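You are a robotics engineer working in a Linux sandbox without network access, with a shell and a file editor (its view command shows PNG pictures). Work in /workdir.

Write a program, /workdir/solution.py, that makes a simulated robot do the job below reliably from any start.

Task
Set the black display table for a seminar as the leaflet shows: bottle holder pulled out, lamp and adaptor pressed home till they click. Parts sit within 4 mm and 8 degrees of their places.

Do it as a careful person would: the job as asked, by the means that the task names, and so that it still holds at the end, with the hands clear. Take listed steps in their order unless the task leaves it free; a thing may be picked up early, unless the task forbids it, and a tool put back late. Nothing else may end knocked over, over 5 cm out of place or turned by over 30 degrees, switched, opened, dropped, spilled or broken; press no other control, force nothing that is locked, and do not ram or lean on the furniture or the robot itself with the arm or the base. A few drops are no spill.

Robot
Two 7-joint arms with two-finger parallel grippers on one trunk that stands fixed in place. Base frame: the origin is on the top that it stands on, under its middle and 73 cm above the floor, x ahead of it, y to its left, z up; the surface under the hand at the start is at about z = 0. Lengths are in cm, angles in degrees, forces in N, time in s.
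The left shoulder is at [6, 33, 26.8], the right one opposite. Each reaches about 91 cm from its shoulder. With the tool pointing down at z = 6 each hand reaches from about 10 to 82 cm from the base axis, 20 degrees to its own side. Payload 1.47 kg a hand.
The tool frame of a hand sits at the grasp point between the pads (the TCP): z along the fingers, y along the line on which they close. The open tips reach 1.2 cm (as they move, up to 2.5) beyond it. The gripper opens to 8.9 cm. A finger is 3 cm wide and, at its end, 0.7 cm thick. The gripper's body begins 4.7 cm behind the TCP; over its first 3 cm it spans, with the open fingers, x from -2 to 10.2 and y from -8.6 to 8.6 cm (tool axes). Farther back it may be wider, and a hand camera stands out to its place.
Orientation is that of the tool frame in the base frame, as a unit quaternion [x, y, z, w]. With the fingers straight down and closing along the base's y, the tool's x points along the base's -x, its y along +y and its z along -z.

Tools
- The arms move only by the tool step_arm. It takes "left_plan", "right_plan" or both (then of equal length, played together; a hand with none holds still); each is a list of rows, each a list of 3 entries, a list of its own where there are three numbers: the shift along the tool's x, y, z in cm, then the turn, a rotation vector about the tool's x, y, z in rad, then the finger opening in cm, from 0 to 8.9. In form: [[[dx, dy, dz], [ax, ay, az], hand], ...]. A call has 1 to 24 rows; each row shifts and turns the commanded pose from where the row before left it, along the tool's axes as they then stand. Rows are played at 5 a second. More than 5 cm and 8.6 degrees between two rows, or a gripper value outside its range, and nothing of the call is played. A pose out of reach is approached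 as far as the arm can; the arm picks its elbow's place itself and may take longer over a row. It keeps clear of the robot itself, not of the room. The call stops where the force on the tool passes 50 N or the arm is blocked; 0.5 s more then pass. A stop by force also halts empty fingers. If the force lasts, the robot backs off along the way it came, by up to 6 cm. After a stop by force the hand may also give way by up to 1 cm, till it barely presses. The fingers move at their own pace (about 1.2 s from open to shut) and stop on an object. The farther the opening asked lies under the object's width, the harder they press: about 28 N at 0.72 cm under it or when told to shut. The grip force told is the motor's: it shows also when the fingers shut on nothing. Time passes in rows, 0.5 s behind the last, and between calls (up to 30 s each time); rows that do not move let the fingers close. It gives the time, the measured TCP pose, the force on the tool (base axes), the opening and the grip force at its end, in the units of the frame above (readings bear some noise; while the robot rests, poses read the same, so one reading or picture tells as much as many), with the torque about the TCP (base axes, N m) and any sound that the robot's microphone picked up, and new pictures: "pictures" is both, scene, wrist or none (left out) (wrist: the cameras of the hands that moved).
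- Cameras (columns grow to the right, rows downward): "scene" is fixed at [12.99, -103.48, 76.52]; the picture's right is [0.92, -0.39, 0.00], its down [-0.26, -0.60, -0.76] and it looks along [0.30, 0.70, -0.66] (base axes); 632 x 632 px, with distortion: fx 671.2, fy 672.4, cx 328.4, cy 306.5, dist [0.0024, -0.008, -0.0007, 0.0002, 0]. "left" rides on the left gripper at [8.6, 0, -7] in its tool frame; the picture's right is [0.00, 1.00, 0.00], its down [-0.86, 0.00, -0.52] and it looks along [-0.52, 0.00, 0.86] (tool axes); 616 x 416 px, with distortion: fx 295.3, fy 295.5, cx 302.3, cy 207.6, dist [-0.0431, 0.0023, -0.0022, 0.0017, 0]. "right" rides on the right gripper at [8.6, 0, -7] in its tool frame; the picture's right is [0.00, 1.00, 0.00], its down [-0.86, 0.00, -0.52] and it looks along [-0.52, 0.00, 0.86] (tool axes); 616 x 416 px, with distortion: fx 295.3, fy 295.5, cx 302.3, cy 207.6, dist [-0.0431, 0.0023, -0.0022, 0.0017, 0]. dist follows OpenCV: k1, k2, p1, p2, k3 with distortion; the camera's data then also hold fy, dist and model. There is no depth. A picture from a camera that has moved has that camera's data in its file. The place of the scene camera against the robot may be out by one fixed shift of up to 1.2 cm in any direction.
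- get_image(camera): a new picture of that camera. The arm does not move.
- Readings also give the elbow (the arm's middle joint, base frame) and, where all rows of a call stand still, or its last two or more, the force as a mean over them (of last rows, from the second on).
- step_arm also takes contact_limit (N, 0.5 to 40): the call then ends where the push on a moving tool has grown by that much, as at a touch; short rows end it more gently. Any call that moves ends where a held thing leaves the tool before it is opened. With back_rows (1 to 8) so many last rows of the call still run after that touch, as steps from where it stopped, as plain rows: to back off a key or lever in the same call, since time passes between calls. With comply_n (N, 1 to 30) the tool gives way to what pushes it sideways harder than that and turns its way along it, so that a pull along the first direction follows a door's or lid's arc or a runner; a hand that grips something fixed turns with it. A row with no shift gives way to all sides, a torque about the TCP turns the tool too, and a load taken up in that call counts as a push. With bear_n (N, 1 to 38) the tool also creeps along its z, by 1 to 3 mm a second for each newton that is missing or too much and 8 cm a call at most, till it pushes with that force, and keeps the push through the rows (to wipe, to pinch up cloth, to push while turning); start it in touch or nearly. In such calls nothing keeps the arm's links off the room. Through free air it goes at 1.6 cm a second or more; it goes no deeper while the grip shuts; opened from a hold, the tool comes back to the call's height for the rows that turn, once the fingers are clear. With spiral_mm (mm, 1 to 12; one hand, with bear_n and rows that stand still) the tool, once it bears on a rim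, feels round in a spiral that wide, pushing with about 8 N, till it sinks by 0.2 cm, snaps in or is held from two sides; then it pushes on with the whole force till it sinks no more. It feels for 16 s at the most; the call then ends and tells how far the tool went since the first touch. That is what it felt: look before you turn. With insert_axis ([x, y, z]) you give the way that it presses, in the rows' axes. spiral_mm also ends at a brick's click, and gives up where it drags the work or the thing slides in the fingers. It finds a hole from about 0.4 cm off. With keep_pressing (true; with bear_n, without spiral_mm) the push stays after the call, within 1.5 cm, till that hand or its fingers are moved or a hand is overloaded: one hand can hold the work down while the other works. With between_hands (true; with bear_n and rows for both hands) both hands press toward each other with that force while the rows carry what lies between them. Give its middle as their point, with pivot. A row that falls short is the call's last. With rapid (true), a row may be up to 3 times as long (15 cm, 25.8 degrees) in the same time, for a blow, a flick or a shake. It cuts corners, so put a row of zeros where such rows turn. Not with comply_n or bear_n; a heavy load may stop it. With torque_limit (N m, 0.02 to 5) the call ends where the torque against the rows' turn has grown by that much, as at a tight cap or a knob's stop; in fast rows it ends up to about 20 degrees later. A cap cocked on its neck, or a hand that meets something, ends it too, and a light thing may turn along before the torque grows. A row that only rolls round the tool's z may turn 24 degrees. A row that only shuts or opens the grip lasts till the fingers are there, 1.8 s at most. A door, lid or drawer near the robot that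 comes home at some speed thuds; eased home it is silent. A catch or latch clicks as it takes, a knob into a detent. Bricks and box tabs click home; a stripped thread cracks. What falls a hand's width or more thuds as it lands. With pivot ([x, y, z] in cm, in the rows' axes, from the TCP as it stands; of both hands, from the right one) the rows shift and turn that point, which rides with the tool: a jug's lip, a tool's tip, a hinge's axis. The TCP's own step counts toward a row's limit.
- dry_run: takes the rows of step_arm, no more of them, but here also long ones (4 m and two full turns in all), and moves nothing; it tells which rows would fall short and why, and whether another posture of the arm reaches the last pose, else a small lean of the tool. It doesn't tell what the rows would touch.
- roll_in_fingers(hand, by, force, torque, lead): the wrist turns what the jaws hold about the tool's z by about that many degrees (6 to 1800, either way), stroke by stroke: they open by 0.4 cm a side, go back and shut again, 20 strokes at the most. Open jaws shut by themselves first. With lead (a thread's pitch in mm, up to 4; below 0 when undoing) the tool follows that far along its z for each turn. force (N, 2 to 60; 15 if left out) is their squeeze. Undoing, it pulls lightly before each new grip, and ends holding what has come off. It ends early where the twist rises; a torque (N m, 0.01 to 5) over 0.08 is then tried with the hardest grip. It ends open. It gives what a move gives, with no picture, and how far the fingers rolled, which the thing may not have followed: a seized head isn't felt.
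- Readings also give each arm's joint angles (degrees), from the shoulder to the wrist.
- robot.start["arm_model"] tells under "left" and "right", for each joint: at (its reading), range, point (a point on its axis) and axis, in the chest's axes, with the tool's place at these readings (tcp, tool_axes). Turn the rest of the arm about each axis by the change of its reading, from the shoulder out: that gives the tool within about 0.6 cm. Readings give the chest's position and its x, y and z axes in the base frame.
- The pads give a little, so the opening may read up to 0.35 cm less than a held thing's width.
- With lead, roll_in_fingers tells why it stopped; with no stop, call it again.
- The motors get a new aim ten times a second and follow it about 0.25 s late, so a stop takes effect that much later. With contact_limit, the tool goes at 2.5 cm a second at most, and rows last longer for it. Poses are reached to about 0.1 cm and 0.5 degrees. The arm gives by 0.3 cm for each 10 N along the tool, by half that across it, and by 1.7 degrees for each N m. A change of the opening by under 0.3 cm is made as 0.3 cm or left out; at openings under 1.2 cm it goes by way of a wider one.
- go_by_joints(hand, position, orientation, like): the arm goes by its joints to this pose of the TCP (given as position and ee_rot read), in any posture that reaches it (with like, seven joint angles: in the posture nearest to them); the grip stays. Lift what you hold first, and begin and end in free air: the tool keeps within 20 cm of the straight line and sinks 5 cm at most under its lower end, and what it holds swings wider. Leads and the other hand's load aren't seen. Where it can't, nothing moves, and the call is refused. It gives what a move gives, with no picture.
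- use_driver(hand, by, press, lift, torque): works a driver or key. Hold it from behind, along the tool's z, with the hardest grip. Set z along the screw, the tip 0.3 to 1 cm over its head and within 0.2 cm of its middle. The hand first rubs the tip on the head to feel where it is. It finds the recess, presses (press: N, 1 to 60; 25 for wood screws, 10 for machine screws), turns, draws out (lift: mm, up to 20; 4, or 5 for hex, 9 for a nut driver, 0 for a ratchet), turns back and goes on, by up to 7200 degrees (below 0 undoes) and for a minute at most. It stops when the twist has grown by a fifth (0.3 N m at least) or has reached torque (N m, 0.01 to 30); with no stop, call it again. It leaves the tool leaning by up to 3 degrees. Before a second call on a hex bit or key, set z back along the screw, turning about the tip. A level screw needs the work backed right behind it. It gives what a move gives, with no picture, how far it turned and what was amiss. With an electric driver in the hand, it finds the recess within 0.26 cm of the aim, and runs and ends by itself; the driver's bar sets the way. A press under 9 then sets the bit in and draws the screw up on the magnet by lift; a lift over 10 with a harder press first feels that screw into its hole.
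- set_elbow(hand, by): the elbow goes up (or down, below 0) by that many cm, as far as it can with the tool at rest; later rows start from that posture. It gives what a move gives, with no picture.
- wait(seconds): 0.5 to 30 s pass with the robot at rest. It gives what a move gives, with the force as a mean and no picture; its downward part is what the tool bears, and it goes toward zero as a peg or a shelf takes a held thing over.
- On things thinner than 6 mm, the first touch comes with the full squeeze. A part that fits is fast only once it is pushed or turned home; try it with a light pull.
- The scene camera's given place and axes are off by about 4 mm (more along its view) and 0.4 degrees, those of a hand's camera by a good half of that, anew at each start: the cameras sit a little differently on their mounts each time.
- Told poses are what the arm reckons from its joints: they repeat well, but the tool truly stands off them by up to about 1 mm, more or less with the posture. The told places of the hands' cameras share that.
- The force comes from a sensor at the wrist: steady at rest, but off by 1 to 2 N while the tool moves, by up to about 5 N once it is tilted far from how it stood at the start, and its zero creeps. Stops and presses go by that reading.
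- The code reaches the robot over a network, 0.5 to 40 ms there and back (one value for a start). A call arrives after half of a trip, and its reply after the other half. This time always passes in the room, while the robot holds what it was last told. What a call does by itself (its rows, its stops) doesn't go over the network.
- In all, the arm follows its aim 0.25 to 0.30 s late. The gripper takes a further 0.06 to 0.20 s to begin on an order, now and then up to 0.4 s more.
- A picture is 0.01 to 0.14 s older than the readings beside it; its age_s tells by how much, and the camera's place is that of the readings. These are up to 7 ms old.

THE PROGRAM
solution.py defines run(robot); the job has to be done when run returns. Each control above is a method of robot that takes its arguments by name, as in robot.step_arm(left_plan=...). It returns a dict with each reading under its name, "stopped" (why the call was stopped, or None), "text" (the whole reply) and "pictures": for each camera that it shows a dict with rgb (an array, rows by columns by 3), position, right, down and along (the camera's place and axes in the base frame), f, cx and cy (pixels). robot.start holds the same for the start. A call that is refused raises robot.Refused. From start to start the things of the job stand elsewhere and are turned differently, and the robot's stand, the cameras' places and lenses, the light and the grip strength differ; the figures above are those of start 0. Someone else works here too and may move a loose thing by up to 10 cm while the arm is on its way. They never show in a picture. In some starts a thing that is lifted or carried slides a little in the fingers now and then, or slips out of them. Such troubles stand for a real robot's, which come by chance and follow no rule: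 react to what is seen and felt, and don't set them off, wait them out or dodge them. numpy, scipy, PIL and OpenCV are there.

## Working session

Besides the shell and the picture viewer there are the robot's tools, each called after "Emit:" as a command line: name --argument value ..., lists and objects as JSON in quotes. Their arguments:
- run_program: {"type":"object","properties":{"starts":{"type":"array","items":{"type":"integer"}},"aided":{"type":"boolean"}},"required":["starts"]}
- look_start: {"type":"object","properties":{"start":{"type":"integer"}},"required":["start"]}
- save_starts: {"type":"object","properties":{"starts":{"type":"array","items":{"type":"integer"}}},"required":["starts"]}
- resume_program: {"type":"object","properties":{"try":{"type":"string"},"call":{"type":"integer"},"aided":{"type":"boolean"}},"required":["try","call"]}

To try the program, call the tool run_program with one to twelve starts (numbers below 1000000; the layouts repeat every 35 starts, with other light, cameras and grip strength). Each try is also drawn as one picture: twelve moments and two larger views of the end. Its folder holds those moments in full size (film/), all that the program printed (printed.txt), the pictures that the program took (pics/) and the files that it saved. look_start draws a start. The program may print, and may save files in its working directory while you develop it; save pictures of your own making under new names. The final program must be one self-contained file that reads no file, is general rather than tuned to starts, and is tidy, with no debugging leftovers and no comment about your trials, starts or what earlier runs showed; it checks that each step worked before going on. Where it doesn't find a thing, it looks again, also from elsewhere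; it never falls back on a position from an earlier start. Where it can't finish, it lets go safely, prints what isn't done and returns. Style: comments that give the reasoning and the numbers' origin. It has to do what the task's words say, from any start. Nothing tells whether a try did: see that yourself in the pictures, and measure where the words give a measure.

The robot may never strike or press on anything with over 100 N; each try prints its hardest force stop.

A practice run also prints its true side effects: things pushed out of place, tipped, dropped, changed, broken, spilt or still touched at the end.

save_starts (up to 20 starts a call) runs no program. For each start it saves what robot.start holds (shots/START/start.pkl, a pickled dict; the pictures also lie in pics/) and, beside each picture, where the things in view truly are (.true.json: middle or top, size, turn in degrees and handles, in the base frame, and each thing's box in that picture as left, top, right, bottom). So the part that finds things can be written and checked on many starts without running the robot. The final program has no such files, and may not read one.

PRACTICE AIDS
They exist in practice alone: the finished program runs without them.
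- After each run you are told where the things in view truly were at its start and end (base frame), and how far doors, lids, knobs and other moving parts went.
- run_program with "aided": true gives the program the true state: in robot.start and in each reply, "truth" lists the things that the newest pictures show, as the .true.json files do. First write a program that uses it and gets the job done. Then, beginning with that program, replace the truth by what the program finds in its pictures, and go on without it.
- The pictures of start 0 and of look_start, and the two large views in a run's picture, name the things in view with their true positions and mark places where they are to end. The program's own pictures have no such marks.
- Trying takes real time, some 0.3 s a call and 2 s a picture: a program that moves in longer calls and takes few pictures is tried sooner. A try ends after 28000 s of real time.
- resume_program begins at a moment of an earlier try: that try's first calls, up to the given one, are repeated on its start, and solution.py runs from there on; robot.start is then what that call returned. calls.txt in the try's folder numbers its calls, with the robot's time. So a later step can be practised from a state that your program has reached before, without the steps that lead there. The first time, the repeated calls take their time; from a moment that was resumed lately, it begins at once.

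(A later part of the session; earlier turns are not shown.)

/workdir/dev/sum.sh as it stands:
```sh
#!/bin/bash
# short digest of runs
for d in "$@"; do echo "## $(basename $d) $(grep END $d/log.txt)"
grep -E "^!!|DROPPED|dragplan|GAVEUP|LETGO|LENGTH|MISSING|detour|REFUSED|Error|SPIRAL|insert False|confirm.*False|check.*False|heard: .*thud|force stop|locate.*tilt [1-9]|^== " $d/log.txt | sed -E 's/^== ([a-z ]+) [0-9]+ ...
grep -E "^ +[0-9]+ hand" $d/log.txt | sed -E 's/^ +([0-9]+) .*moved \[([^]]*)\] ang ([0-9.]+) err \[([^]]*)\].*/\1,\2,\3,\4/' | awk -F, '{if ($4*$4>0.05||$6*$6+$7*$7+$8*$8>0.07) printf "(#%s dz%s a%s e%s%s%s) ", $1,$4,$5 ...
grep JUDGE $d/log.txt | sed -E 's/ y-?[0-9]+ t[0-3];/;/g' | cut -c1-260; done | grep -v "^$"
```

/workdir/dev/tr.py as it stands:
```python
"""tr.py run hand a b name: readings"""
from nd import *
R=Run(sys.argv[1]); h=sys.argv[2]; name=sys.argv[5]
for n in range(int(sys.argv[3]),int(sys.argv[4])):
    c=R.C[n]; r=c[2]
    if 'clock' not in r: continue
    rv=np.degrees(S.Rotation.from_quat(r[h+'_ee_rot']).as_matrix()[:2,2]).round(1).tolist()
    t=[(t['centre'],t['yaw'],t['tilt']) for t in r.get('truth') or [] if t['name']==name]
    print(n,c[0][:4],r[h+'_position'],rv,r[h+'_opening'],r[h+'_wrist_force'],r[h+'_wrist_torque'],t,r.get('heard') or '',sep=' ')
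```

Emit:
run_program --starts '[374,362,358,359,361,400,403,405,411,417,419,424]' --aided true

```text
start 374: the program ran to its end; ended at 748 s after 504 calls; force stops 0; side effects: none; picture: runs/033_start374/film.png
truly, at the start (base frame, cm): small bottle middle [26.1, 22.4, 8.3], turned 27.0 degrees; display tablet middle [27.9, -30.3, 8.1], turned -5.0 degrees; phone middle [27.5, -35.0, 8.2], turned -5.0 degrees; board marker middle [40.6, 40.1, 7.1], turned -70.0 degrees; board marker middle [42.7, 34.5, 7.1], turned -70.0 degrees; pen block middle [17.6, 13.1, 2.2], turned 50.0 degrees; lamp post middle [51.4, 37.4, 9.7], turned -70.0 degrees; lamp head middle [18.4, -18.8, 1.0], turned -166.0 degrees; display table bottle holder middle [35.5, 16.4, 5.0], slid to 0.0 (shut 0.0, open 8.6); leaflet middle [56.1, 0.6, 20.0], turned -83.0 degrees; marker board middle [46.1, 38.7, 1.8], turned -70.0 degrees; adaptor rest middle [23.9, -7.6, 1.3], turned -90.0 degrees; model table middle [27.1, 48.5, 2.7], turned -90.0 degrees; model table rest middle [27.4, 53.2, 1.4], turned -90.0 degrees; model star base middle [44.1, 56.9, 2.2], turned -90.0 degrees
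truly, at the end (base frame, cm): small bottle middle [25.5, 16.6, 9.5], turned 12.0 degrees; display tablet middle [28.9, -3.6, 11.2], turned 90.0 degrees; phone middle [29.1, -20.5, 11.5], turned 90.0 degrees; board marker middle [39.7, 6.6, 11.4], turned 137.0 degrees; board marker middle [39.7, 3.3, 11.4], turned 32.0 degrees; pen block middle [39.6, 5.0, 6.9], turned -90.0 degrees; lamp post middle [39.6, -24.3, 12.7], turned -90.0 degrees; lamp head middle [39.7, -18.7, 20.8], turned -91.0 degrees; mains adaptor middle [40.1, -12.2, 8.3], turned 90.0 degrees
truly, parts that move: display table bottle holder slides from 0 (shut) to 86 (open) mm: 0 at the start, 0 to 86 on the way, 86 at the end

start 362: the program ran to its end; ended at 696 s after 463 calls; force stops 0; side effects: none; picture: runs/033_start362/film.png
truly, at the start (base frame, cm): small bottle middle [23.8, -17.4, 8.3], turned -75.0 degrees; display tablet middle [41.2, -53.8, 8.1], turned 17.0 degrees; phone middle [42.6, -58.3, 8.2], turned 17.0 degrees; board marker middle [47.8, 20.5, 7.1], turned -112.0 degrees; board marker middle [45.6, 14.9, 7.1], turned -112.0 degrees; pen block middle [11.3, -23.3, 2.2], turned 61.0 degrees; lamp post middle [54.0, 11.3, 9.7], turned -112.0 degrees; lamp head middle [15.8, -43.5, 1.0], turned 25.0 degrees; mains adaptor middle [15.5, -5.8, 3.0], turned -168.0 degrees; leaflet middle [56.4, -19.5, 20.0], turned -84.0 degrees; display table bottle holder middle [35.5, -3.6, 5.0], slid to 0.0 (shut 0.0, open 8.6); marker board middle [51.0, 15.8, 1.8], turned -112.0 degrees; castor body middle [32.4, -77.3, 2.8], turned -90.0 degrees; grey castor wheel middle [18.3, -71.8, 0.9], turned -90.0 degrees; body rest middle [33.0, -77.2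, 1.5], turned -90.0 degrees; grey castor wheel middle [18.3, -80.2, 0.9], turned -90.0 degrees
truly, at the end (base frame, cm): small bottle middle [25.5, -3.6, 9.5], turned -96.0 degrees; display tablet middle [28.9, -23.5, 11.2], turned 90.0 degrees; phone middle [29.1, -40.4, 11.5], turned 90.0 degrees; board marker middle [39.6, -13.5, 11.4], turned 161.0 degrees; board marker middle [39.6, -16.8, 11.4], turned -21.0 degrees; pen block middle [39.6, -15.1, 6.9], turned 90.0 degrees; lamp post middle [39.6, -44.3, 12.7], turned -90.0 degrees; lamp head middle [39.6, -38.7, 21.0], turned -90.0 degrees; mains adaptor middle [40.1, -32.0, 8.3], turned -90.0 degrees
truly, parts that move: display table bottle holder slides from 0 (shut) to 86 (open) mm: 0 at the start, 0 to 86 on the way, 86 at the end

start 358: the program ran to its end; ended at 807 s after 539 calls; force stops 0; side effects: none; picture: runs/033_start358/film.png
truly, at the start (base frame, cm): small bottle middle [20.6, 14.1, 8.3], turned -21.0 degrees; display tablet middle [28.2, -30.3, 8.1], turned 1.0 degrees; phone middle [28.3, -35.0, 8.2], turned 1.0 degrees; board marker middle [35.4, 42.5, 7.1], turned -89.0 degrees; board marker middle [35.5, 36.5, 7.1], turned -89.0 degrees; pen block middle [7.5, -8.5, 2.2], turned 28.0 degrees; lamp post middle [44.7, 36.4, 9.7], turned -89.0 degrees; lamp head middle [17.4, -20.0, 1.0], turned 144.0 degrees; mains adaptor middle [27.9, 34.8, 3.0], turned 108.0 degrees; leaflet middle [51.7, -1.4, 20.0], turned -92.0 degrees; marker board middle [40.2, 39.4, 1.8], turned -89.0 degrees; display table bottle holder middle [30.5, 21.4, 5.0], slid to 0.0 (shut 0.0, open 8.6); model table middle [22.1, 53.5, 2.7], turned -90.0 degrees; adaptor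 rest middle [18.9, -2.6, 1.3], turned -90.0 degrees; model star base middle [39.1, 61.9, 2.2], turned -90.0 degrees; model table rest middle [22.4, 58.2, 1.4], turned -90.0 degrees
truly, at the end (base frame, cm): small bottle middle [20.6, 21.4, 9.5], turned -55.0 degrees; display tablet middle [23.9, 1.6, 11.2], turned 90.0 degrees; phone middle [24.1, -15.4, 11.5], turned 90.0 degrees; board marker middle [34.6, 11.5, 11.4], turned -60.0 degrees; board marker middle [34.7, 8.2, 11.4], turned 4.0 degrees; pen block middle [34.6, 9.9, 6.9], turned -90.0 degrees; lamp post middle [34.6, -19.3, 12.7], turned 0.0 degrees; lamp head middle [34.6, -13.7, 20.9], turned -90.0 degrees; mains adaptor middle [35.1, -7.0, 8.3], turned 90.0 degrees
truly, parts that move: display table bottle holder slides from 0 (shut) to 86 (open) mm: 0 at the start, 0 to 86 on the way, 86 at the end
solution.py:2434: RuntimeWarning: invalid value encountered in arccos
  _wrap(Job, 'close_in', None, lambda s, plan, part: say('  plan', part.name, plan.arm.hand, plan.cost, 'width', plan.grip.width, 'tilt', np.degrees(np.arccos(-(part.pose @ plan.grip.tool)[2, 2]))))

start 359: the program ran to its end; ended at 621 s after 416 calls; force stops 0; side effects: none; picture: runs/033_start359/film.png
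truly, at the start (base frame, cm): small bottle middle [9.9, -4.5, 8.3], turned 129.0 degrees; display tablet middle [30.0, -59.7, 8.1], turned -10.0 degrees; phone middle [29.1, -64.4, 8.2], turned -10.0 degrees; board marker middle [40.5, 12.5, 7.1], turned -83.0 degrees; board marker middle [41.3, 6.5, 7.1], turned -83.0 degrees; pen block middle [24.7, -11.2, 2.2], turned 156.0 degrees; lamp post middle [50.4, 7.5, 9.7], turned -83.0 degrees; lamp head middle [21.9, -41.9, 1.0], turned -175.0 degrees; mains adaptor middle [23.5, -18.0, 3.0], turned 158.0 degrees; display table bottle holder middle [35.5, -8.6, 5.0], slid to 0.0 (shut 0.0, open 8.6); marker board middle [45.6, 9.9, 1.8], turned -83.0 degrees; grey castor wheel middle [18.3, -76.8, 0.9], turned -90.0 degrees; grey castor wheel middle [18.3, -85.2, 0.9], turned -90.0 degrees; leaflet middle [56.5, -30.6, 20.0], turned -96.0 degrees; castor stem middle [18.3, -92.5, 2.8], turned -90.0 degrees; device block middle [29.5, -62.2, 1.5], turned -100.0 degrees
truly, at the end (base frame, cm): small bottle middle [25.6, -8.6, 9.5], turned 105.0 degrees; display tablet middle [28.9, -28.4, 11.3], turned 90.0 degrees; phone middle [29.1, -45.4, 11.5], turned 90.0 degrees; board marker middle [39.6, -18.4, 11.4], turned -172.0 degrees; board marker middle [39.6, -21.8, 11.4], turned 7.0 degrees; pen block middle [39.6, -20.1, 6.9], turned -90.0 degrees; lamp post middle [39.6, -49.3, 12.7], turned 90.0 degrees; lamp head middle [39.7, -43.7, 20.8], turned -91.0 degrees; mains adaptor middle [40.1, -37.1, 8.3], turned 90.0 degrees
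truly, parts that move: display table bottle holder slides from 0 (shut) to 86 (open) mm: 0 at the start, 0 to 86 on the way, 86 at the end

start 361: the program ran to its end; ended at 906 s after 591 calls; force stops 0; side effects: none; picture: runs/033_start361/film.png
truly, at the start (base frame, cm): small bottle middle [19.8, 30.0, 8.3], turned -13.0 degrees; display tablet middle [39.7, -31.3, 8.1], turned -1.0 degrees; phone middle [39.7, -36.1, 8.2], turned -1.0 degrees; board marker middle [43.5, 42.1, 7.1], turned -122.0 degrees; board marker middle [40.3, 37.0, 7.1], turned -122.0 degrees; pen block middle [24.7, -33.4, 2.2], turned -95.0 degrees; lamp post middle [48.0, 31.9, 9.7], turned -122.0 degrees; lamp head middle [26.6, -21.2, 1.0], turned -104.0 degrees; mains adaptor middle [15.6, -18.6, 3.0], turned -114.0 degrees; leaflet middle [56.5, -4.6, 20.0], turned -92.0 degrees; display table bottle holder middle [35.5, 16.4, 5.0], slid to 0.0 (shut 0.0, open 8.6); adaptor rest middle [23.9, -7.6, 1.3], turned -90.0 degrees; marker board middle [45.7, 36.9, 1.8], turned -122.0 degrees; model table middle [27.1, 48.5, 2.7], turned -90.0 degrees; device block middle [39.7, -33.8, 1.5], turned -91.0 degrees
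truly, at the end (base frame, cm): small bottle middle [25.4, 16.6, 9.5], turned -33.0 degrees; display tablet middle [28.9, -3.6, 11.2], turned 90.0 degrees; phone middle [29.1, -20.5, 11.5], turned 90.0 degrees; board marker middle [39.6, 6.5, 11.4], turned 88.0 degrees; board marker middle [39.5, 3.2, 11.4], turned -33.0 degrees; pen block middle [39.6, 4.9, 6.9], turned 90.0 degrees; lamp post middle [39.6, -24.3, 12.7], turned 0.0 degrees; lamp head middle [39.7, -18.7, 20.8], turned -91.0 degrees; mains adaptor middle [40.1, -12.2, 8.3], turned -90.0 degrees
truly, parts that move: display table bottle holder slides from 0 (shut) to 86 (open) mm: 0 at the start, 0 to 86 on the way, 86 at the end
Trouble: the left arm did not arrive: stopped (left hand): the held thing left the tool; the commanded pose is now the measured one

start 400: the program ran to its end; ended at 819 s after 528 calls; force stops 0; side effects: none; picture: runs/033_start400/film.png
truly, at the start (base frame, cm): small bottle middle [20.8, 26.6, 8.3], turned -149.0 degrees; display tablet middle [34.3, -32.8, 8.1], turned 3.0 degrees; phone middle [34.5, -37.5, 8.2], turned 3.0 degrees; board marker middle [41.7, 41.5, 7.1], turned -88.0 degrees; board marker middle [41.9, 35.5, 7.1], turned -88.0 degrees; lamp post middle [51.1, 35.5, 9.7], turned -88.0 degrees; lamp head middle [23.2, -20.7, 1.0], turned -59.0 degrees; mains adaptor middle [25.1, 14.6, 3.0], turned 79.0 degrees; leaflet middle [57.1, -3.5, 20.0], turned -85.0 degrees; model tablet middle [27.6, 61.4, 3.0], turned -90.0 degrees; model castor middle [23.9, 71.4, 2.3], turned -90.0 degrees; model sign middle [22.8, 61.4, 2.7], turned -90.0 degrees; model bottle middle [31.8, 61.4, 3.5], turned -90.0 degrees;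 castor strip middle [23.9, 80.4, 0.7], turned -90.0 degrees; model table rest middle [27.4, 53.1, 1.4], turned -90.0 degrees; model table middle [27.2, 48.4, 2.7], turned -90.0 degrees
truly, at the end (base frame, cm): small bottle middle [25.4, 16.4, 9.5], turned -169.0 degrees; display tablet middle [28.9, -3.5, 11.3], turned 90.0 degrees; phone middle [29.1, -20.5, 11.5], turned 90.0 degrees; board marker middle [39.7, 6.5, 11.4], turned 132.0 degrees; board marker middle [39.6, 3.2, 11.4], turned 3.0 degrees; pen block middle [39.6, 4.9, 6.9], turned -90.0 degrees; lamp post middle [39.6, -24.3, 12.7], turned 0.0 degrees; lamp head middle [39.6, -18.7, 21.0], turned -90.0 degrees; mains adaptor middle [40.1, -12.0, 8.3], turned 90.0 degrees
truly, parts that move: display table bottle holder slides from 0 (shut) to 86 (open) mm: 0 at the start, 0 to 86 on the way, 86 at the end
Trouble: the pen block is no longer where it was

start 403: the program ran to its end; ended at 764 s after 515 calls; force stops 0; side effects: none; picture: runs/033_start403/film.png
truly, at the start (base frame, cm): small bottle middle [9.9, 3.0, 8.3], turned -22.0 degrees; display tablet middle [32.2, -54.8, 8.1], turned -7.0 degrees; phone middle [31.7, -59.5, 8.2], turned -7.0 degrees; board marker middle [39.7, 22.9, 7.1], turned -101.0 degrees; board marker middle [38.6, 17.0, 7.1], turned -101.0 degrees; pen block middle [19.2, -36.1, 2.2], turned 124.0 degrees; lamp post middle [47.6, 15.1, 9.7], turned -101.0 degrees; lamp head middle [18.1, -47.8, 1.0], turned 3.0 degrees; mains adaptor middle [11.9, -8.2, 3.0], turned 71.0 degrees; display table bottle holder middle [35.5, -3.6, 5.0], slid to 0.0 (shut 0.0, open 8.6); leaflet middle [55.7, -19.1, 20.0], turned -84.0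 degrees; marker board middle [43.7, 18.9, 1.8], turned -101.0 degrees; adaptor rest middle [23.9, -27.6, 1.3], turned -90.0 degrees; model table middle [27.2, 28.5, 2.7], turned -90.0 degrees; model star base middle [44.1, 36.9, 2.2], turned -90.0 degrees; model table rest middle [27.4, 33.2, 1.4], turned -90.0 degrees
truly, at the end (base frame, cm): small bottle middle [25.5, -3.6, 9.5], turned -24.0 degrees; display tablet middle [28.9, -23.6, 11.2], turned 90.0 degrees; phone middle [29.1, -40.5, 11.5], turned 90.0 degrees; board marker middle [39.5, -13.5, 11.4], turned -42.0 degrees; board marker middle [39.5, -16.8, 11.4], turned -11.0 degrees; pen block middle [39.6, -15.1, 6.9], turned 90.0 degrees; lamp post middle [39.6, -44.3, 12.7], turned 0.0 degrees; lamp head middle [39.6, -38.7, 20.8], turned -90.0 degrees; mains adaptor middle [40.1, -32.2, 8.3], turned -90.0 degrees
truly, parts that move: display table bottle holder slides from 0 (shut) to 86 (open) mm: 0 at the start, 0 to 86 on the way, 86 at the end

start 405: the program ran to its end; ended at 705 s after 471 calls; force stops 0; side effects: none; picture: runs/033_start405/film.png
truly, at the start (base frame, cm): small bottle middle [21.2, 15.7, 8.3], turned 19.0 degrees; display tablet middle [38.4, -49.6, 8.1], turned 10.0 degrees; phone middle [39.2, -54.3, 8.2], turned 10.0 degrees; board marker middle [38.1, 18.8, 7.1], turned -65.0 degrees; board marker middle [40.6, 13.4, 7.1], turned -65.0 degrees; pen block middle [18.4, 5.4, 2.2], turned -103.0 degrees; lamp post middle [49.1, 17.0, 9.7], turned -65.0 degrees; lamp head middle [7.2, -23.5, 1.0], turned -4.0 degrees; mains adaptor middle [23.3, -46.0, 3.0], turned 110.0 degrees; leaflet middle [50.7, -14.8, 20.0], turned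 -89.0 degrees; castor body middle [27.4, -72.3, 2.8], turned -90.0 degrees; body rest middle [28.0, -72.2, 1.5], turned -90.0 degrees; grey castor wheel middle [13.3, -66.8, 0.9], turned -90.0 degrees; grey castor wheel middle [13.3, -75.2, 0.9], turned -90.0 degrees; castor stem middle [13.3, -82.5, 2.8], turned -90.0 degrees; display table bottle holder middle [30.5, 1.4, 5.0], slid to 0.0 (shut 0.0, open 8.6)
truly, at the end (base frame, cm): small bottle middle [20.5, 1.3, 9.5], turned -2.0 degrees; display tablet middle [23.9, -18.6, 11.3], turned 90.0 degrees; phone middle [24.1, -35.5, 11.5], turned 90.0 degrees; board marker middle [34.6, -8.5, 11.4], turned -151.0 degrees; board marker middle [34.6, -11.8, 11.4], turned 25.0 degrees; pen block middle [34.6, -10.1, 6.9], turned -90.0 degrees; lamp post middle [34.6, -39.3, 12.7], turned 0.0 degrees; lamp head middle [34.7, -33.7, 20.9], turned -91.0 degrees; mains adaptor middle [35.1, -27.1, 8.3], turned -90.0 degrees
truly, parts that move: display table bottle holder slides from 0 (shut) to 86 (open) mm: 0 at the start, 0 to 86 on the way, 86 at the end

start 411: the program ran to its end; ended at 742 s after 506 calls; force stops 0; side effects: none; picture: runs/033_start411/film.png
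truly, at the start (base frame, cm): small bottle middle [21.0, 8.4, 8.3], turned 3.0 degrees; display tablet middle [30.8, -33.7, 8.1], turned 11.0 degrees; phone middle [31.7, -38.3, 8.2], turned 11.0 degrees; board marker middle [43.5, 39.7, 7.1], turned -77.0 degrees; board marker middle [44.8, 33.8, 7.1], turned -77.0 degrees; pen block middle [19.2, -4.1, 2.2], turned -40.0 degrees; lamp post middle [53.8, 35.7, 9.7], turned -77.0 degrees; lamp head middle [13.5, -16.2, 1.0], turned 46.0 degrees; mains adaptor middle [26.8, -7.9, 3.8], turned -85.0 degrees; leaflet middle [58.0, 0.1, 20.0], turned -90.0 degrees; display table bottle holder middle [35.5, 16.4, 5.0], slid to 0.0 (shut 0.0, open 8.6); adaptor rest middle [26.8, -7.9, 1.3], turned -85.0 degrees; marker board middle [48.8, 37.6, 1.8], turned -77.0 degrees; model table middle [27.1, 48.5, 2.7], turned -90.0 degrees; device block middle [31.3, -36.0, 1.5], turned -79.0 degrees; model table rest middle [27.4, 53.2, 1.4], turned -90.0 degrees
truly, at the end (base frame, cm): small bottle middle [25.5, 16.6, 9.5], turned 150.0 degrees; display tablet middle [28.9, -3.6, 11.2], turned 90.0 degrees; phone middle [29.1, -20.4, 11.5], turned 90.0 degrees; board marker middle [39.6, 6.6, 11.4], turned -158.0 degrees; board marker middle [39.7, 3.3, 11.4], turned 15.0 degrees; pen block middle [39.6, 4.9, 6.9], turned -90.0 degrees; lamp post middle [39.6, -24.3, 12.7], turned -90.0 degrees; lamp head middle [39.7, -18.7, 20.9], turned -91.0 degrees; mains adaptor middle [40.1, -12.2, 8.3], turned -90.0 degrees
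truly, parts that move: display table bottle holder slides from 0 (shut) to 86 (open) mm: 0 at the start, 0 to 86 on the way, 86 at the end
Trouble: the left arm did not arrive: stopped (left hand): the held thing left the tool; the commanded pose is now the measured one

start 417: the program ran to its end; ended at 890 s after 582 calls; force stops 0; side effects: none; picture: runs/033_start417/film.png
truly, at the start (base frame, cm): small bottle middle [11.7, -8.8, 8.3], turned 30.0 degrees; display tablet middle [32.0, -62.6, 8.1], turned 9.0 degrees; phone middle [32.8, -67.3, 8.2], turned 9.0 degrees; board marker middle [43.6, 5.6, 7.1], turned -105.0 degrees; board marker middle [42.0, -0.1, 7.1], turned -105.0 degrees; pen block middle [25.3, -51.2, 2.2], turned 78.0 degrees; lamp post middle [50.9, -2.8, 9.7], turned -105.0 degrees; lamp head middle [11.0, -52.3, 1.0], turned 122.0 degrees; mains adaptor middle [24.7, -24.5, 1.5], turned -148.0 degrees; marker board middle [47.3, 1.3, 1.8], turned -105.0 degrees; display table bottle holder middle [35.5, -13.6, 5.0], slid to 0.0 (shut 0.0, open 8.6); grey castor wheel middle [18.3, -81.8, 0.9], turned -90.0 degrees; leaflet middle [56.8, -32.3, 20.0], turned -89.0 degrees; model table middle [27.2, 18.5, 2.7], turned -90.0 degrees; grey castor wheel middle [18.3, -90.2, 0.9], turned -90.0 degrees; model star base middle [44.2, 26.9, 2.2], turned -90.0 degrees
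truly, at the end (base frame, cm): small bottle middle [25.5, -13.7, 9.5], turned 13.0 degrees; display tablet middle [28.9, -33.7, 11.2], turned 90.0 degrees; phone middle [29.1, -50.6, 11.5], turned 90.0 degrees; board marker middle [39.6, -26.8, 11.4], turned -14.0 degrees; board marker middle [39.5, -23.5, 11.4], turned 166.0 degrees; pen block middle [39.6, -25.1, 6.9], turned 90.0 degrees; lamp post middle [39.6, -54.3, 12.7], turned -90.0 degrees; lamp head middle [39.7, -48.7, 20.9], turned -91.0 degrees; mains adaptor middle [40.1, -42.1, 8.3], turned -90.0 degrees
truly, parts that move: display table bottle holder slides from 0 (shut) to 86 (open) mm: 0 at the start, 0 to 86 on the way, 86 at the end
Trouble: the adaptor did not stay where it was put
Trouble: the adaptor is no longer where it was

start 419: the program ran to its end; ended at 711 s after 491 calls; force stops 0; side effects: none; picture: runs/033_start419/film.png
truly, at the start (base frame, cm): small bottle middle [11.9, -2.0, 8.3], turned 76.0 degrees; display tablet middle [31.7, -55.9, 8.1], turned 2.0 degrees; phone middle [31.9, -60.6, 8.2], turned 2.0 degrees; board marker middle [45.9, 16.7, 7.1], turned -112.0 degrees; board marker middle [43.6, 11.2, 7.1], turned -112.0 degrees; pen block middle [21.7, -2.3, 2.2], turned -36.0 degrees; lamp post middle [52.0, 7.5, 9.7], turned -112.0 degrees; lamp head middle [14.5, -44.4, 1.0], turned -102.0 degrees; mains adaptor middle [23.5, -15.7, 3.0], turned 89.0 degrees; grey castor wheel middle [18.3, -71.8, 0.9], turned -90.0 degrees; grey castor wheel middle [18.3, -80.2, 0.9], turned -90.0 degrees; display table bottle holder middle [35.5, -3.6, 5.0], slid to 0.0 (shut 0.0, open 8.6); castor stem middle [18.3, -87.5, 2.8], turned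 -90.0 degrees; leaflet middle [55.5, -22.6, 20.0], turned -86.0 degrees; brake disc middle [16.7, -91.8, 2.3], turned -90.0 degrees; castor body middle [32.4, -77.3, 2.8], turned -90.0 degrees
truly, at the end (base frame, cm): small bottle middle [25.5, -3.6, 9.5], turned 78.0 degrees; display tablet middle [28.9, -23.6, 11.3], turned 90.0 degrees; phone middle [29.1, -40.4, 11.5], turned 90.0 degrees; board marker middle [39.5, -13.5, 11.4], turned -21.0 degrees; board marker middle [39.5, -16.8, 11.4], turned -20.0 degrees; pen block middle [39.6, -15.1, 6.9], turned -90.0 degrees; lamp post middle [39.6, -44.3, 12.7], turned 90.0 degrees; lamp head middle [39.6, -38.7, 21.0], turned -90.0 degrees; mains adaptor middle [40.1, -32.2, 8.3], turned 90.0 degrees
truly, parts that move: display table bottle holder slides from 0 (shut) to 86 (open) mm: 0 at the start, 0 to 86 on the way, 86 at the end
Trouble: the fingers met something at the bottle holder

start 424: the program ran to its end; ended at 709 s after 485 calls; force stops 0; side effects: none; picture: runs/033_start424/film.png
truly, at the start (base frame, cm): small bottle middle [17.8, 29.2, 8.3], turned 170.0 degrees; display tablet middle [30.1, -35.2, 8.1], turned -1.0 degrees; phone middle [30.1, -39.9, 8.2], turned -1.0 degrees; board marker middle [31.3, 32.2, 7.1], turned -74.0 degrees; board marker middle [32.9, 26.4, 7.1], turned -74.0 degrees; lamp post middle [41.8, 28.7, 9.7], turned -74.0 degrees; lamp head middle [15.9, -15.8, 1.0], turned -15.0 degrees; mains adaptor middle [17.4, 14.2, 3.0], turned -65.0 degrees; leaflet middle [56.2, -5.5, 20.0], turned -89.0 degrees; adaptor rest middle [23.9, -7.6, 1.3], turned -90.0 degrees; display table bottle holder middle [35.5, 16.4, 5.0],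 slid to 0.0 (shut 0.0, open 8.6); marker board middle [36.7, 30.4, 1.8], turned -74.0 degrees; model table middle [27.1, 48.5, 2.7], turned -90.0 degrees; model table rest middle [27.4, 53.2, 1.4], turned -90.0 degrees; model star base middle [44.1, 56.9, 2.2], turned -90.0 degrees; model bottle middle [31.8, 61.4, 3.5], turned -90.0 degrees
truly, at the end (base frame, cm): small bottle middle [25.5, 16.4, 9.5], turned 151.0 degrees; display tablet middle [28.9, -3.5, 11.2], turned 90.0 degrees; phone middle [29.1, -20.3, 11.5], turned 90.0 degrees; board marker middle [39.6, 6.6, 11.4], turned -105.0 degrees; board marker middle [39.6, 3.3, 11.4], turned 17.0 degrees; pen block middle [39.6, 4.9, 6.9], turned 90.0 degrees; lamp post middle [39.6, -24.3, 12.7], turned -90.0 degrees; lamp head middle [39.6, -18.7, 21.0], turned -90.0 degrees; mains adaptor middle [40.1, -12.1, 8.3], turned -90.0 degrees
truly, parts that move: display table bottle holder slides from 0 (shut) to 86 (open) mm: 0 at the start, 0 to 86 on the way, 86 at the end
```

```bash
cd /workdir; bash dev/sum.sh runs/033_* | cut -c1-230 | grep -v JUDGE | head -90; grep -h JUDGE runs/033_*/log.txt | sed -E 's/.*(post[^;]*; head[^;]*);.*(tabl.*)/\1 \2/'
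```

```text
## 033_start358 END 807.1 cpu 55.56
=pen block 
     detour bottle (np.float64(0.0),[32.6,25.1,15.0])
=first marker =second marker sp =adaptor =lamp post =lamp head sp == pull 379 =bottle =tablet =phone 
## 033_start359 END 620.8 cpu 47.63
=pen block =first marker =second marker =adaptor sp =lamp post =lamp head == pull 278 =bottle =tablet =phone 
## 033_start361 END 906.3 cpu 82.06
=pen block =first marker =second marker =adaptor sp =lamp post =lamp head 
     detour lamp head (np.float64(4.5),[9.0,-15.0,1.0])
   !! 314 Trouble: the held thing left the tool
     LETGO lamp head True [26.96,-22.77,23.94]
     339 locate lamp head 4 ([-1.9,-21.7,1.0],'up',[-0.0,0.0,1.0]) err [1.16,0.13,-3.8] yaw 4.9 tilt 38
=lamp head 
     detour lamp head (np.float64(2.3),[9.0,-15.0,1.0])
sp == pull 458 =bottle =tablet =phone 
## 033_start362 END 696.0 cpu 51.07
=pen block =first marker =second marker =adaptor sp =lamp post =lamp head == pull 327 =bottle =tablet =phone 
## 033_start374 END 747.6 cpu 52.63
=pen block =first marker =second marker =adaptor sp =lamp post =lamp head sp == pull 319 
     detour bottle (np.float64(0.2),[9.0,-9.0,8.3])
=bottle =tablet =phone 
## 033_start400 END 819.2 cpu 62.13
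=pen block 
     96 check pen block False 0.04/119 err [-1.93,-8.43,-0.0] yaw 3.2 tilt 0
   !! 97 Trouble: the pen block is no longer where it was
=pen block sp =first marker sp =second marker sp =adaptor sp =lamp post =lamp head == pull 394 =bottle =tablet =phone 
## 033_start403 END 764.4 cpu 62.66
=pen block =first marker =second marker =adaptor sp =lamp post =lamp head 
     detour lamp head (np.float64(7.6),[19.0,15.0,1.0])
== pull 380 =bottle =tablet =phone 
## 033_start405 END 705.0 cpu 55.9
=pen block =first marker =second marker sp =adaptor sp =lamp post =lamp head 
     detour lamp head (np.float64(6.0),[32.7,4.8,7.7])
sp == pull 347 =bottle =tablet =phone 
## 033_start411 END 742.4 cpu 57.14
=pen block =first marker =second marker 
   !! 129 Trouble: the held thing left the tool
     LETGO second marker True [40.9,8.26,24.11]
=second marker =adaptor sp =lamp post =lamp head sp == pull 311 
     detour bottle (np.float64(0.0),[9.0,-15.0,8.3])
=bottle =tablet 
     441 insert False off [-0.09,0.07,0.48]
     445 LENGTH [-0.0,0.0,0.47]
=phone 
## 033_start417 END 889.5 cpu 95.14
     56 locate adaptor 10 ([-5.0,7.4,1.5],'up',[0.0,1.0,-0.0]) err [0.03,-0.13,-0.0] yaw -1.1 tilt 90
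=pen block =first marker sp =second marker =adaptor 
     detour adaptor (np.float64(3.2),[37.7,-10.0,9.6])
     205 confirm adaptor False 0.04/187 off 0.03 0.0 err [0.09,3.69,1.45] yaw 0.0 tilt 90
   !! 205 Trouble: the adaptor did not stay where it was put
     217 locate adaptor 4 ([7.9,18.3,8.2],'up',[0.0,1.0,0.0]) err [0.01,-0.08,-0.0] yaw -0.3 tilt 90
=adaptor 
     detour adaptor (np.float64(9.5),[9.0,15.0,1.5])
     detour adaptor (np.float64(3.5),[37.7,-10.0,9.6])
REF 
     301 check adaptor False 0.00/79 err [-6.3,-0.69,1.45] yaw 9.1 tilt 90
   !! 302 Trouble: the adaptor is no longer where it was
     315 locate adaptor 4 ([14.3,22.6,8.2],'up',[0.0,1.0,-0.0]) err [0.08,0.01,-0.0] yaw 0.5 tilt 90
=adaptor sp =lamp post =lamp head sp == pull 446 =bottle =tablet =phone 
## 033_start419 END 710.5 cpu 54.95
=pen block =first marker =second marker =adaptor sp =lamp post =lamp head == pull 313 
   !! 329 Trouble: the fingers met something at the bottle holder
== pull 329 
     detour bottle (np.float64(0.0),[9.0,15.0,8.3])
=bottle =tablet =phone 
## 033_start424 END 709.0 cpu 50.89
=pen block =first marker sp =second marker sp =adaptor =lamp post =lamp head == pull 334 =bottle =tablet =phone 
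post [9.9,-22.3,12.7] y0 t0; head [9.9,-16.7,20.9] y-90 t1 tabl [-0.8,-1.4,11.2] y90 t34; phon [-0.6,-18.4,11.5] y90 t32
post [9.9,-22.3,12.7] y90 t0; head [10.0,-16.8,20.8] y-91 t2 tabl [-0.8,-1.4,11.3] y90 t34; phon [-0.6,-18.4,11.5] y90 t32
post [9.9,-22.3,12.7] y0 t0; head [10.0,-16.7,20.8] y-91 t2 tabl [-0.8,-1.6,11.2] y90 t34; phon [-0.6,-18.5,11.5] y90 t32
post [9.9,-22.3,12.7] y-90 t0; head [9.9,-16.8,21.0] y-90 t0 tabl [-0.8,-1.5,11.2] y90 t34; phon [-0.6,-18.4,11.5] y90 t32
post [9.9,-22.3,12.7] y-90 t0; head [10.0,-16.7,20.8] y-91 t2 tabl [-0.8,-1.6,11.2] y90 t34; phon [-0.6,-18.5,11.5] y90 t32
post [9.9,-22.3,12.7] y0 t0; head [9.9,-16.7,21.0] y-90 t0 tabl [-0.8,-1.5,11.3] y90 t34; phon [-0.6,-18.5,11.5] y90 t32
post [9.9,-22.3,12.7] y0 t0; head [9.9,-16.8,20.8] y-90 t2 tabl [-0.8,-1.6,11.2] y90 t34; phon [-0.6,-18.5,11.5] y90 t32
post [9.9,-22.3,12.7] y0 t0; head [10.0,-16.8,20.9] y-91 t1 tabl [-0.8,-1.6,11.3] y90 t34; phon [-0.6,-18.5,11.5] y90 t32
post [9.9,-22.3,12.7] y-90 t0; head [10.0,-16.7,20.9] y-91 t2 tabl [-0.8,-1.6,11.2] y90 t34; phon [-0.6,-18.4,11.5] y90 t32
post [9.9,-22.3,12.7] y-90 t0; head [10.0,-16.8,20.9] y-91 t1 tabl [-0.8,-1.8,11.2] y90 t34; phon [-0.6,-18.6,11.5] y90 t32
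post [9.9,-22.3,12.7] y90 t0; head [9.9,-16.8,21.0] y-90 t0 tabl [-0.8,-1.6,11.3] y90 t34; phon [-0.6,-18.4,11.5] y90 t32
post [9.9,-22.3,12.7] y-90 t0; head [9.9,-16.7,21.0] y-90 t0 tabl [-0.8,-1.5,11.2] y90 t34; phon [-0.6,-18.3,11.5] y90 t32
```

```bash
cd /workdir/dev; export OMP_NUM_THREADS=1 OPENBLAS_NUM_THREADS=1; awk '/^== adaptor/{f=1} /^== lamp post/{f=0} f' ../runs/033_start417/log.txt | cut -c1-150 | head -48; sed -n '/^== tablet/,/^== phone/p' ../runs/033_start417/log.txt | cut -c1-150; sed -n '/^== pull/,/^== bottle/p' ../runs/033_start419/log.txt | cut -c1-150; grep -n -A12 "^== lamp head" ../runs/033_start374/log.txt | cut -c1-120 | tail -5
```

```text
== adaptor 164 274.0 cpu 38.75
  detour adaptor (np.float64(3.2), [37.7, -10.0, 9.6])
  plan adaptor left 3.25 width 4.4 tilt 15.0
  170 check adaptor True 0.68/91 err [-0.03, -0.08, -0.0] yaw 1.0 tilt 90
  173 check adaptor True 0.66/90 err [-0.04, -0.06, -0.0] yaw 1.3 tilt 90
  178 rest 0.53/90 moved [0.05, 0.03, 0.01] ang 0.0 err [-0.08, 0.02, -0.02] yaw 0.2 tilt 90
  186 hand 0.55/90 0.54 moved [0.0, 0.0, 0.0] ang 0.0 err [-0.05, 0.02, 0.0] yaw -0.2 tilt 0
      shift [0.0, 0.0, 0.0] 0.00/0
  189 hand 0.55/90 0.53 moved [0.0, 0.0, 0.0] ang 0.0 err [-0.04, 0.07, -0.0] yaw 0.3 tilt 0
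      shift [0.0, 0.0, 0.0] 0.00/0
   # 191 step_arm 311.4 stopped in row 4 (left hand): TOUCH
  191 insert True off [0.0, 0.04, 0.05]
  205 confirm adaptor False 0.04/187 off 0.03 0.0 err [0.09, 3.69, 1.45] yaw 0.0 tilt 90
!! 205 Trouble: the adaptor did not stay where it was put
  217 locate adaptor 4 ([7.9, 18.3, 8.2], 'up', [0.0, 1.0, 0.0]) err [0.01, -0.08, -0.0] yaw -0.3 tilt 90
  217 ends adaptor -0.3 0.0
== adaptor 217 348.5 cpu 52.51
  detour adaptor (np.float64(9.5), [9.0, 15.0, 1.5])
  plan adaptor right 2.9 width 4.4 tilt 0.0
  234 check adaptor True 0.88/90 err [0.05, -0.11, -0.0] yaw 0.3 tilt 90
  237 check adaptor True 0.96/89 err [0.03, -0.1, -0.0] yaw 0.0 tilt 90
  242 rest 0.90/86 moved [0.05, -0.01, 0.0] ang 0.0 err [-0.05, 0.04, -0.0] yaw 0.2 tilt 90
  248 hand 0.75/86 0.81 moved [0.0, 0.0, 0.0] ang 0.0 err [-0.04, -0.0, -0.01] yaw 0.1 tilt 90
      shift [0.0, 0.0, 0.0] 0.00/0
  251 hand 0.74/86 0.79 moved [0.0, 0.0, 0.0] ang 0.0 err [-0.08, -0.04, 0.02] yaw 0.1 tilt 90
      shift [0.0, 0.0, 0.0] 0.00/0
   # 253 step_arm 421.8 stopped in row 4 (right hand): TOUCH
  253 insert True off [0.03, -0.0, 0.0]
  258 confirm adaptor True 0.00/0 off 0.07 0.2 err [-0.04, -0.05, 0.0] yaw -0.2 tilt 90
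  detour adaptor (np.float64(3.5), [37.7, -10.0, 9.6])
  plan adaptor right 3.47 width 4.4 tilt 0.0
  262 check adaptor True 0.74/91 err [0.01, -0.08, 0.0] yaw -0.6 tilt 90
  265 check adaptor True 0.78/86 err [0.07, -0.15, 0.0] yaw 0.3 tilt 90
  270 rest 0.82/81 moved [-0.0, -0.02, -0.0] ang 0.0 err [-0.15, -0.05, -0.0] yaw 0.3 tilt 90
   REFUSED go_by_joints it found no way there; nothing moved
  278 hand 0.76/81 0.77 moved [0.0, 0.0, 0.0] ang 0.0 err [-0.22, -0.09, -0.05] yaw 0.2 tilt 0
      shift [-0.13, -0.08, 0.0] 0.99/242
  281 hand 0.87/81 0.87 moved [0.0, 0.0, 0.0] ang 0.0 err [-0.18, -0.08, -0.01] yaw 0.1 tilt 0
      shift [-0.12, -0.05, -0.0] 0.97/271
   # 283 step_arm 466.4 stopped in row 4 (right hand): TOUCH
  283 insert True off [-0.08, 0.03, -0.22]
  294 confirm adaptor True 0.93/242 off 0.13 0.5 err [0.13, -0.06, -0.05] yaw 0.5 tilt 0
  plan adaptor right 0.0 width 3.0 tilt 0.0
  298 check adaptor True 0.92/77 err [0.0, 0.01, -0.05] yaw 2.1 tilt 0
  301 check adaptor False 0.00/79 err [-6.3, -0.69, 1.45] yaw 9.1 tilt 90
!! 302 Trouble: the adaptor is no longer where it was
  315 locate adaptor 4 ([14.3, 22.6, 8.2], 'up', [0.0, 1.0, -0.0]) err [0.08, 0.01, -0.0] yaw 0.5 tilt 90
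  315 ends adaptor -141.48 38.0
== tablet 498 760.3 cpu 88.87
  plan tablet right 0.85 width 0.8 tilt 0.0
  512 check tablet True 0.98/85 err [0.18, -0.1, 0.0] yaw -0.0 tilt 0
  515 check tablet True 0.97/83 err [0.18, -0.08, 0.0] yaw -0.1 tilt 0
  520 rest 1.00/33 moved [-0.0, -0.03, 0.0] ang 0.0 err [0.17, 0.07, -0.0] yaw -0.1 tilt 0
      shift [-0.01, -0.0, -0.0] 0.94/62 err [0.12, 0.1, 0.01] yaw 0.0 tilt 6
      shift [0.02, 0.0, 0.0] 0.96/62 err [0.11, 0.08, -0.0] yaw 0.0 tilt 6
   # 531 step_arm 813.3 stopped in row 9 (right hand): TOUCH
  531 insert True off [-0.01, -0.04, -0.02]
  539 confirm tablet True 1.00/216 off 0.21 0.7 err [0.13, -0.05, 0.4] yaw 0.2 tilt 34
== phone 539 828.1 cpu 93.7
== pull 313
  326 check bottle holder True 0.99/19 [0.14, 18.49, -0.0]
   # 328 step_arm 473.8 stopped in row 8 (left hand): TOUCH
!! 329 Trouble: the fingers met something at the bottle holder
== pull 329
  detour bottle (np.float64(0.0), [9.0, 15.0, 8.3])
  plan bottle right 0.0 width 3.1 tilt 0.0
  346 check bottle True 0.74/151 err [-0.07, -0.08, -0.0] yaw 0.0 tilt 0
  349 check bottle True 0.80/167 err [-0.02, -0.09, -0.0] yaw 0.0 tilt 0
  354 rest 0.76/152 moved [0.04, -0.01, -0.0] ang 0.0 err [0.01, 0.11, -0.0] yaw 0.0 tilt 0
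  359 hand 0.71/152 0.76 moved [0.0, 0.0, 0.0] ang 0.0 err [0.08, 0.06, -0.06] yaw 0.0 tilt 0
      shift [0.0, 0.0, 0.0] 0.00/0
  362 hand 0.69/152 0.79 moved [-0.03, 0.02, 0.04] ang 0.57 err [0.03, 0.1, 0.08] yaw 0.0 tilt 0
      shift [0.0, 0.0, 0.0] 0.00/0
   # 364 step_arm 531.9 stopped in row 4 (right hand): TOUCH
  364 insert True off [0.05, 0.03, -0.01]
  369 confirm bottle True 0.00/0 off 0.15 0.0 err [0.04, -0.14, -0.0] yaw 0.0 tilt 0
  374 check bottle holder True 0.87/19 [0.08, 18.45, 0.0]
   # 378 step_arm 552.4 stopped in row 24 (right hand): TOUCH
  383 check bottle holder True 0.70/98 [-8.58, 18.4, 0.0]
== bottle 383 557.2 cpu 49.39
91-      shift [-0.18, -0.03, 0.0] 1.00/20
92-   # 294 step_arm 446.4 stopped in row 5 (left hand): TOUCH
93-  296 hand 0.80/69 0.79 moved [0.0, 0.0, 0.0] ang 0.0 err [0.09, -0.06, -0.0] yaw -0.7 tilt 0
94-   # 297 step_arm 448.7 stopped in row 3 (left hand): TOUCH
95-   # 298 step_arm 457.1 the left tool went since the first touch: [-0.01, 0.12, -0.52] | stopped in row 2 (left hand)
```

```bash
cd /workdir/dev; export OMP_NUM_THREADS=1 OPENBLAS_NUM_THREADS=1; python3 tr.py 033_start417 left 189 198 'mains adaptor'; python3 tr.py 033_start417 right 283 303 'mains adaptor' | cut -c1-150; echo; python3 tr.py 033_start374 left 297 320 'lamp head'; echo; python3 tr.py 033_start419 left 323 330 'display table bottle holder'
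```

```text
190 step [37.64, -8.62, 12.12] [-0.1, -55.3] 4.4 [-0.8, -0.1, 0.3] [0.13, -0.03, 0.12] [([37.6, -10.0, 10.0], 0.0, 0)] 
191 step [37.65, -8.62, 11.83] [-0.2, -55.3] 4.4 [-0.5, 0.2, 1.1] [0.11, -0.03, 0.12] [([37.6, -10.0, 9.7], 0.0, 0)] 
192 step [37.66, -8.63, 11.82] [-0.2, -55.3] 4.4 [-1.2, 0.7, 3.6] [0.1, 0.01, 0.12] [([37.6, -10.0, 9.7], 0.0, 0)] 
193 step [37.65, -8.64, 11.71] [-0.2, -55.3] 5.6 [-0.8, 0.1, 0.8] [0.11, -0.02, 0.11] [([37.6, -11.8, 9.1], 0.0, 36)] 
194 step [37.63, -8.55, 20.69] [-0.2, -55.3] 5.6 [-0.9, -0.1, 0.8] [0.11, -0.03, 0.13] [([37.6, -13.7, 8.2], 0.0, 90)] 
195 wait [37.63, -8.56, 20.7] [-0.2, -55.3] 5.6 [-0.8, 0.0, 0.7] [0.09, -0.02, 0.12] [([37.6, -13.7, 8.2], 0.0, 90)] 
197 go_b [37.6, -8.59, 31.2] [-0.2, -55.4] 5.6 [-0.8, 0.1, 0.7] [0.09, -0.02, 0.12] [([37.6, -13.7, 8.2], 0.0, 90)] 
283 step [36.8, -9.25, 10.91] [40.6, -40.5] 4.4 [-0.9, 0.3, 0.5] [0.01, -0.06, 0.09] [([37.6, -10.1, 9.7], 45.0, 0)] 
284 step [36.78, -9.28, 10.91] [40.5, -40.6] 4.4 [-0.3, 1.3, 3.1] [-0.01, -0.08, 0.06] [([37.6, -10.1, 9.7], 45.0, 0)] 
285 step [36.76, -9.28, 10.77] [40.5, -40.6] 5.6 [-0.4, 0.0, 0.2] [-0.02, -0.07, 0.04] [([37.6, -10.1, 9.7], 45.0, 0)] 
286 step [36.71, -9.34, 19.96] [40.4, -40.7] 5.6 [-0.7, 0.0, 0.4] [0.0, -0.03, 0.07] [([37.6, -10.1, 9.7], 45.0, 0)] 
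287 wait [36.72, -9.33, 19.94] [40.5, -40.5] 5.6 [-0.6, 0.3, 0.4] [0.01, -0.03, 0.04] [([37.6, -10.1, 9.7], 45.0, 0)] 
289 go_b [36.73, -9.31, 37.54] [40.6, -40.4] 5.6 [-0.4, -0.2, 0.3] [-0.02, -0.05, 0.07] [([37.6, -10.1, 9.7], 45.0, 0)] 
290 go_b [33.61, -15.85, 26.02] [4.7, -37.7] 5.6 [-0.1, 0.1, 0.8] [0.06, -0.02, 0.02] [([37.6, -10.1, 9.7], 45.0, 0)] 
291 go_b [36.14, -8.71, 29.47] [-10.7, 10.6] 5.6 [0.2, 0.4, 0.3] [-0.05, 0.03, 0.02] [([37.6, -10.1, 9.7], 45.0, 0)] 
292 step [36.24, -8.75, 29.48] [-10.7, 10.6] 8.88 [0.1, 0.2, 0.3] [-0.02, 0.01, 0.01] [([37.6, -10.1, 9.7], 45.0, 0)] 
293 wait [36.24, -8.75, 29.48] [-10.7, 10.6] 8.88 [0.1, 0.3, 0.3] [-0.04, 0.02, 0.01] [([37.6, -10.1, 9.7], 45.0, 0)] 
295 step [36.24, -8.75, 29.47] [-10.7, 10.6] 4.24 [0.0, 0.1, 0.2] [-0.01, 0.01, 0.0] [([37.6, -10.1, 9.7], 45.0, 0)] 
296 go_b [37.74, -10.16, 21.3] [0.1, 0.0] 4.24 [0.1, 0.7, 0.4] [-0.09, 0.02, 0.01] [([37.6, -10.1, 9.7], 45.0, 0)] 
297 wait [37.74, -10.17, 21.29] [0.1, 0.0] 4.24 [-0.1, 0.5, 0.4] [-0.06, 0.01, 0.0] [([37.6, -10.1, 9.7], 45.0, 0)] 
299 step [37.56, -10.06, 15.79] [-0.3, -0.1] 4.24 [0.2, 0.3, 0.5] [-0.04, 0.04, 0.01] [([43.9, -9.4, 8.2], 38.0, 90)] 
300 wait [37.56, -10.07, 15.83] [-0.3, -0.1] 4.24 [0.2, 0.1, 0.5] [-0.01, 0.04, 0.01] [([43.9, -9.4, 8.2], 38.0, 90)] 
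302 step [37.65, -10.17, 21.27] [0.3, 0.1] 4.24 [0.2, 0.3, 0.2] [-0.05, 0.04, 0.0] [([43.9, -9.4, 8.2], 38.0, 90)] 

297 step [39.5, -23.29, 24.14] [0.1, -14.7] 2.59 [0.3, 1.2, 0.2] [0.15, 0.02, -0.01] [([39.6, -18.7, 22.0], -89.0, 0)] 
298 step [39.48, -23.16, 23.51] [0.6, -16.7] 2.59 [0.8, 0.5, 1.0] [0.15, 0.09, -0.02] [([39.7, -18.7, 21.2], -91.0, 2)] 
299 step [39.49, -23.15, 23.51] [0.5, -16.8] 2.59 [0.5, 0.6, 3.3] [0.15, 0.11, -0.04] [([39.7, -18.7, 21.2], -91.0, 2)] 
300 step [39.49, -23.15, 23.5] [0.5, -17.0] 2.59 [-0.1, 1.6, 5.5] [0.15, 0.13, -0.05] [([39.7, -18.7, 21.2], -91.0, 3)] 
301 step [39.49, -23.15, 23.5] [0.6, -17.1] 2.59 [-1.0, 2.7, 7.9] [0.17, 0.12, -0.03] [([39.7, -18.7, 21.2], -91.0, 3)] 
302 step [39.49, -23.15, 23.5] [0.7, -17.1] 2.59 [-1.6, 4.0, 10.1] [0.15, 0.16, -0.06] [([39.7, -18.7, 21.2], -91.0, 3)] 
303 step [39.5, -23.15, 23.49] [0.6, -17.2] 2.59 [-2.3, 5.0, 12.5] [0.2, 0.19, -0.07] [([39.7, -18.7, 21.2], -91.0, 3)] 
304 step [39.5, -23.15, 23.47] [0.7, -17.3] 2.59 [-3.1, 6.4, 14.5] [0.19, 0.2, -0.07] [([39.7, -18.7, 21.2], -91.0, 3)] 
305 step [39.5, -23.15, 23.42] [0.7, -17.3] 2.59 [-3.6, 7.3, 15.9] [0.21, 0.25, -0.09] [([39.7, -18.7, 21.1], -91.0, 3)] 
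306 step [39.55, -23.16, 23.04] [0.6, -17.4] 2.59 [-3.3, 6.2, 13.1] [0.16, 0.16, -0.06] [([39.7, -18.7, 20.7], -91.0, 3)] snap
307 step [39.55, -23.17, 23.04] [0.7, -17.3] 2.59 [-4.4, 7.8, 15.7] [0.19, 0.18, -0.06] [([39.7, -18.7, 20.7], -91.0, 3)] 
308 step [39.56, -23.16, 23.04] [0.7, -17.5] 2.59 [-5.3, 9.1, 17.9] [0.21, 0.17, -0.08] [([39.7, -18.7, 20.7], -91.0, 3)] 
309 step [39.56, -23.17, 23.03] [0.7, -17.5] 2.59 [-5.7, 10.2, 20.2] [0.23, 0.23, -0.08] [([39.7, -18.7, 20.7], -91.0, 3)] 
310 step [39.53, -23.14, 23.03] [0.8, -17.6] 2.59 [-0.4, 1.3, 12.7] [0.07, 0.09, -0.03] [([39.7, -18.7, 20.7], -91.0, 3)] 
311 step [39.51, -23.12, 23.04] [0.8, -17.4] 2.59 [0.5, -0.6, 8.2] [0.03, 0.02, 0.0] [([39.6, -18.7, 20.7], -91.0, 3)] 
312 step [39.51, -23.11, 23.04] [0.8, -17.4] 2.59 [1.7, -2.4, 5.8] [0.02, -0.01, 0.02] [([39.6, -18.6, 20.7], -91.0, 3)] 
313 step [39.52, -23.12, 23.05] [0.7, -17.3] 2.59 [0.4, -1.0, 5.2] [0.04, 0.0, 0.01] [([39.6, -18.7, 20.7], -91.0, 3)] 
314 step [39.52, -23.12, 23.05] [0.7, -17.1] 2.59 [1.0, -2.4, 3.1] [0.04, -0.02, 0.01] [([39.6, -18.6, 20.8], -91.0, 3)] 
315 step [39.52, -23.12, 23.05] [0.7, -17.1] 2.59 [1.6, -3.1, 1.9] [0.05, -0.01, 0.01] [([39.6, -18.6, 20.8], -91.0, 3)] 
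316 step [39.38, -23.02, 22.78] [0.5, -16.7] 3.83 [0.5, -1.1, 0.7] [0.19, 0.07, -0.02] [([39.7, -18.7, 20.8], -91.0, 2)] 
317 step [39.56, -23.06, 32.06] [0.8, -17.3] 3.83 [0.3, -1.2, 0.7] [0.19, 0.05, -0.02] [([39.7, -18.7, 20.8], -91.0, 2)] 
318 wait [39.56, -23.05, 32.05] [0.8, -17.3] 3.83 [0.0, -0.8, 0.4] [0.13, 0.0, -0.01] [([39.7, -18.7, 20.8], -91.0, 2)] 

323 go_b [21.43, 7.53, 46.3] [0.4, 0.1] 3.19 [0.4, -0.2, 0.9] [0.02, 0.06, -0.01] [] Traceback (most recent call last):
  File "/workdir/dev/tr.py", line 8, in <module>
    t=[(t['centre'],t['yaw'],t['tilt']) for t in r.get('truth') or [] if t['name']==name]
                    ~^^^^^^^
KeyError: 'yaw'
```

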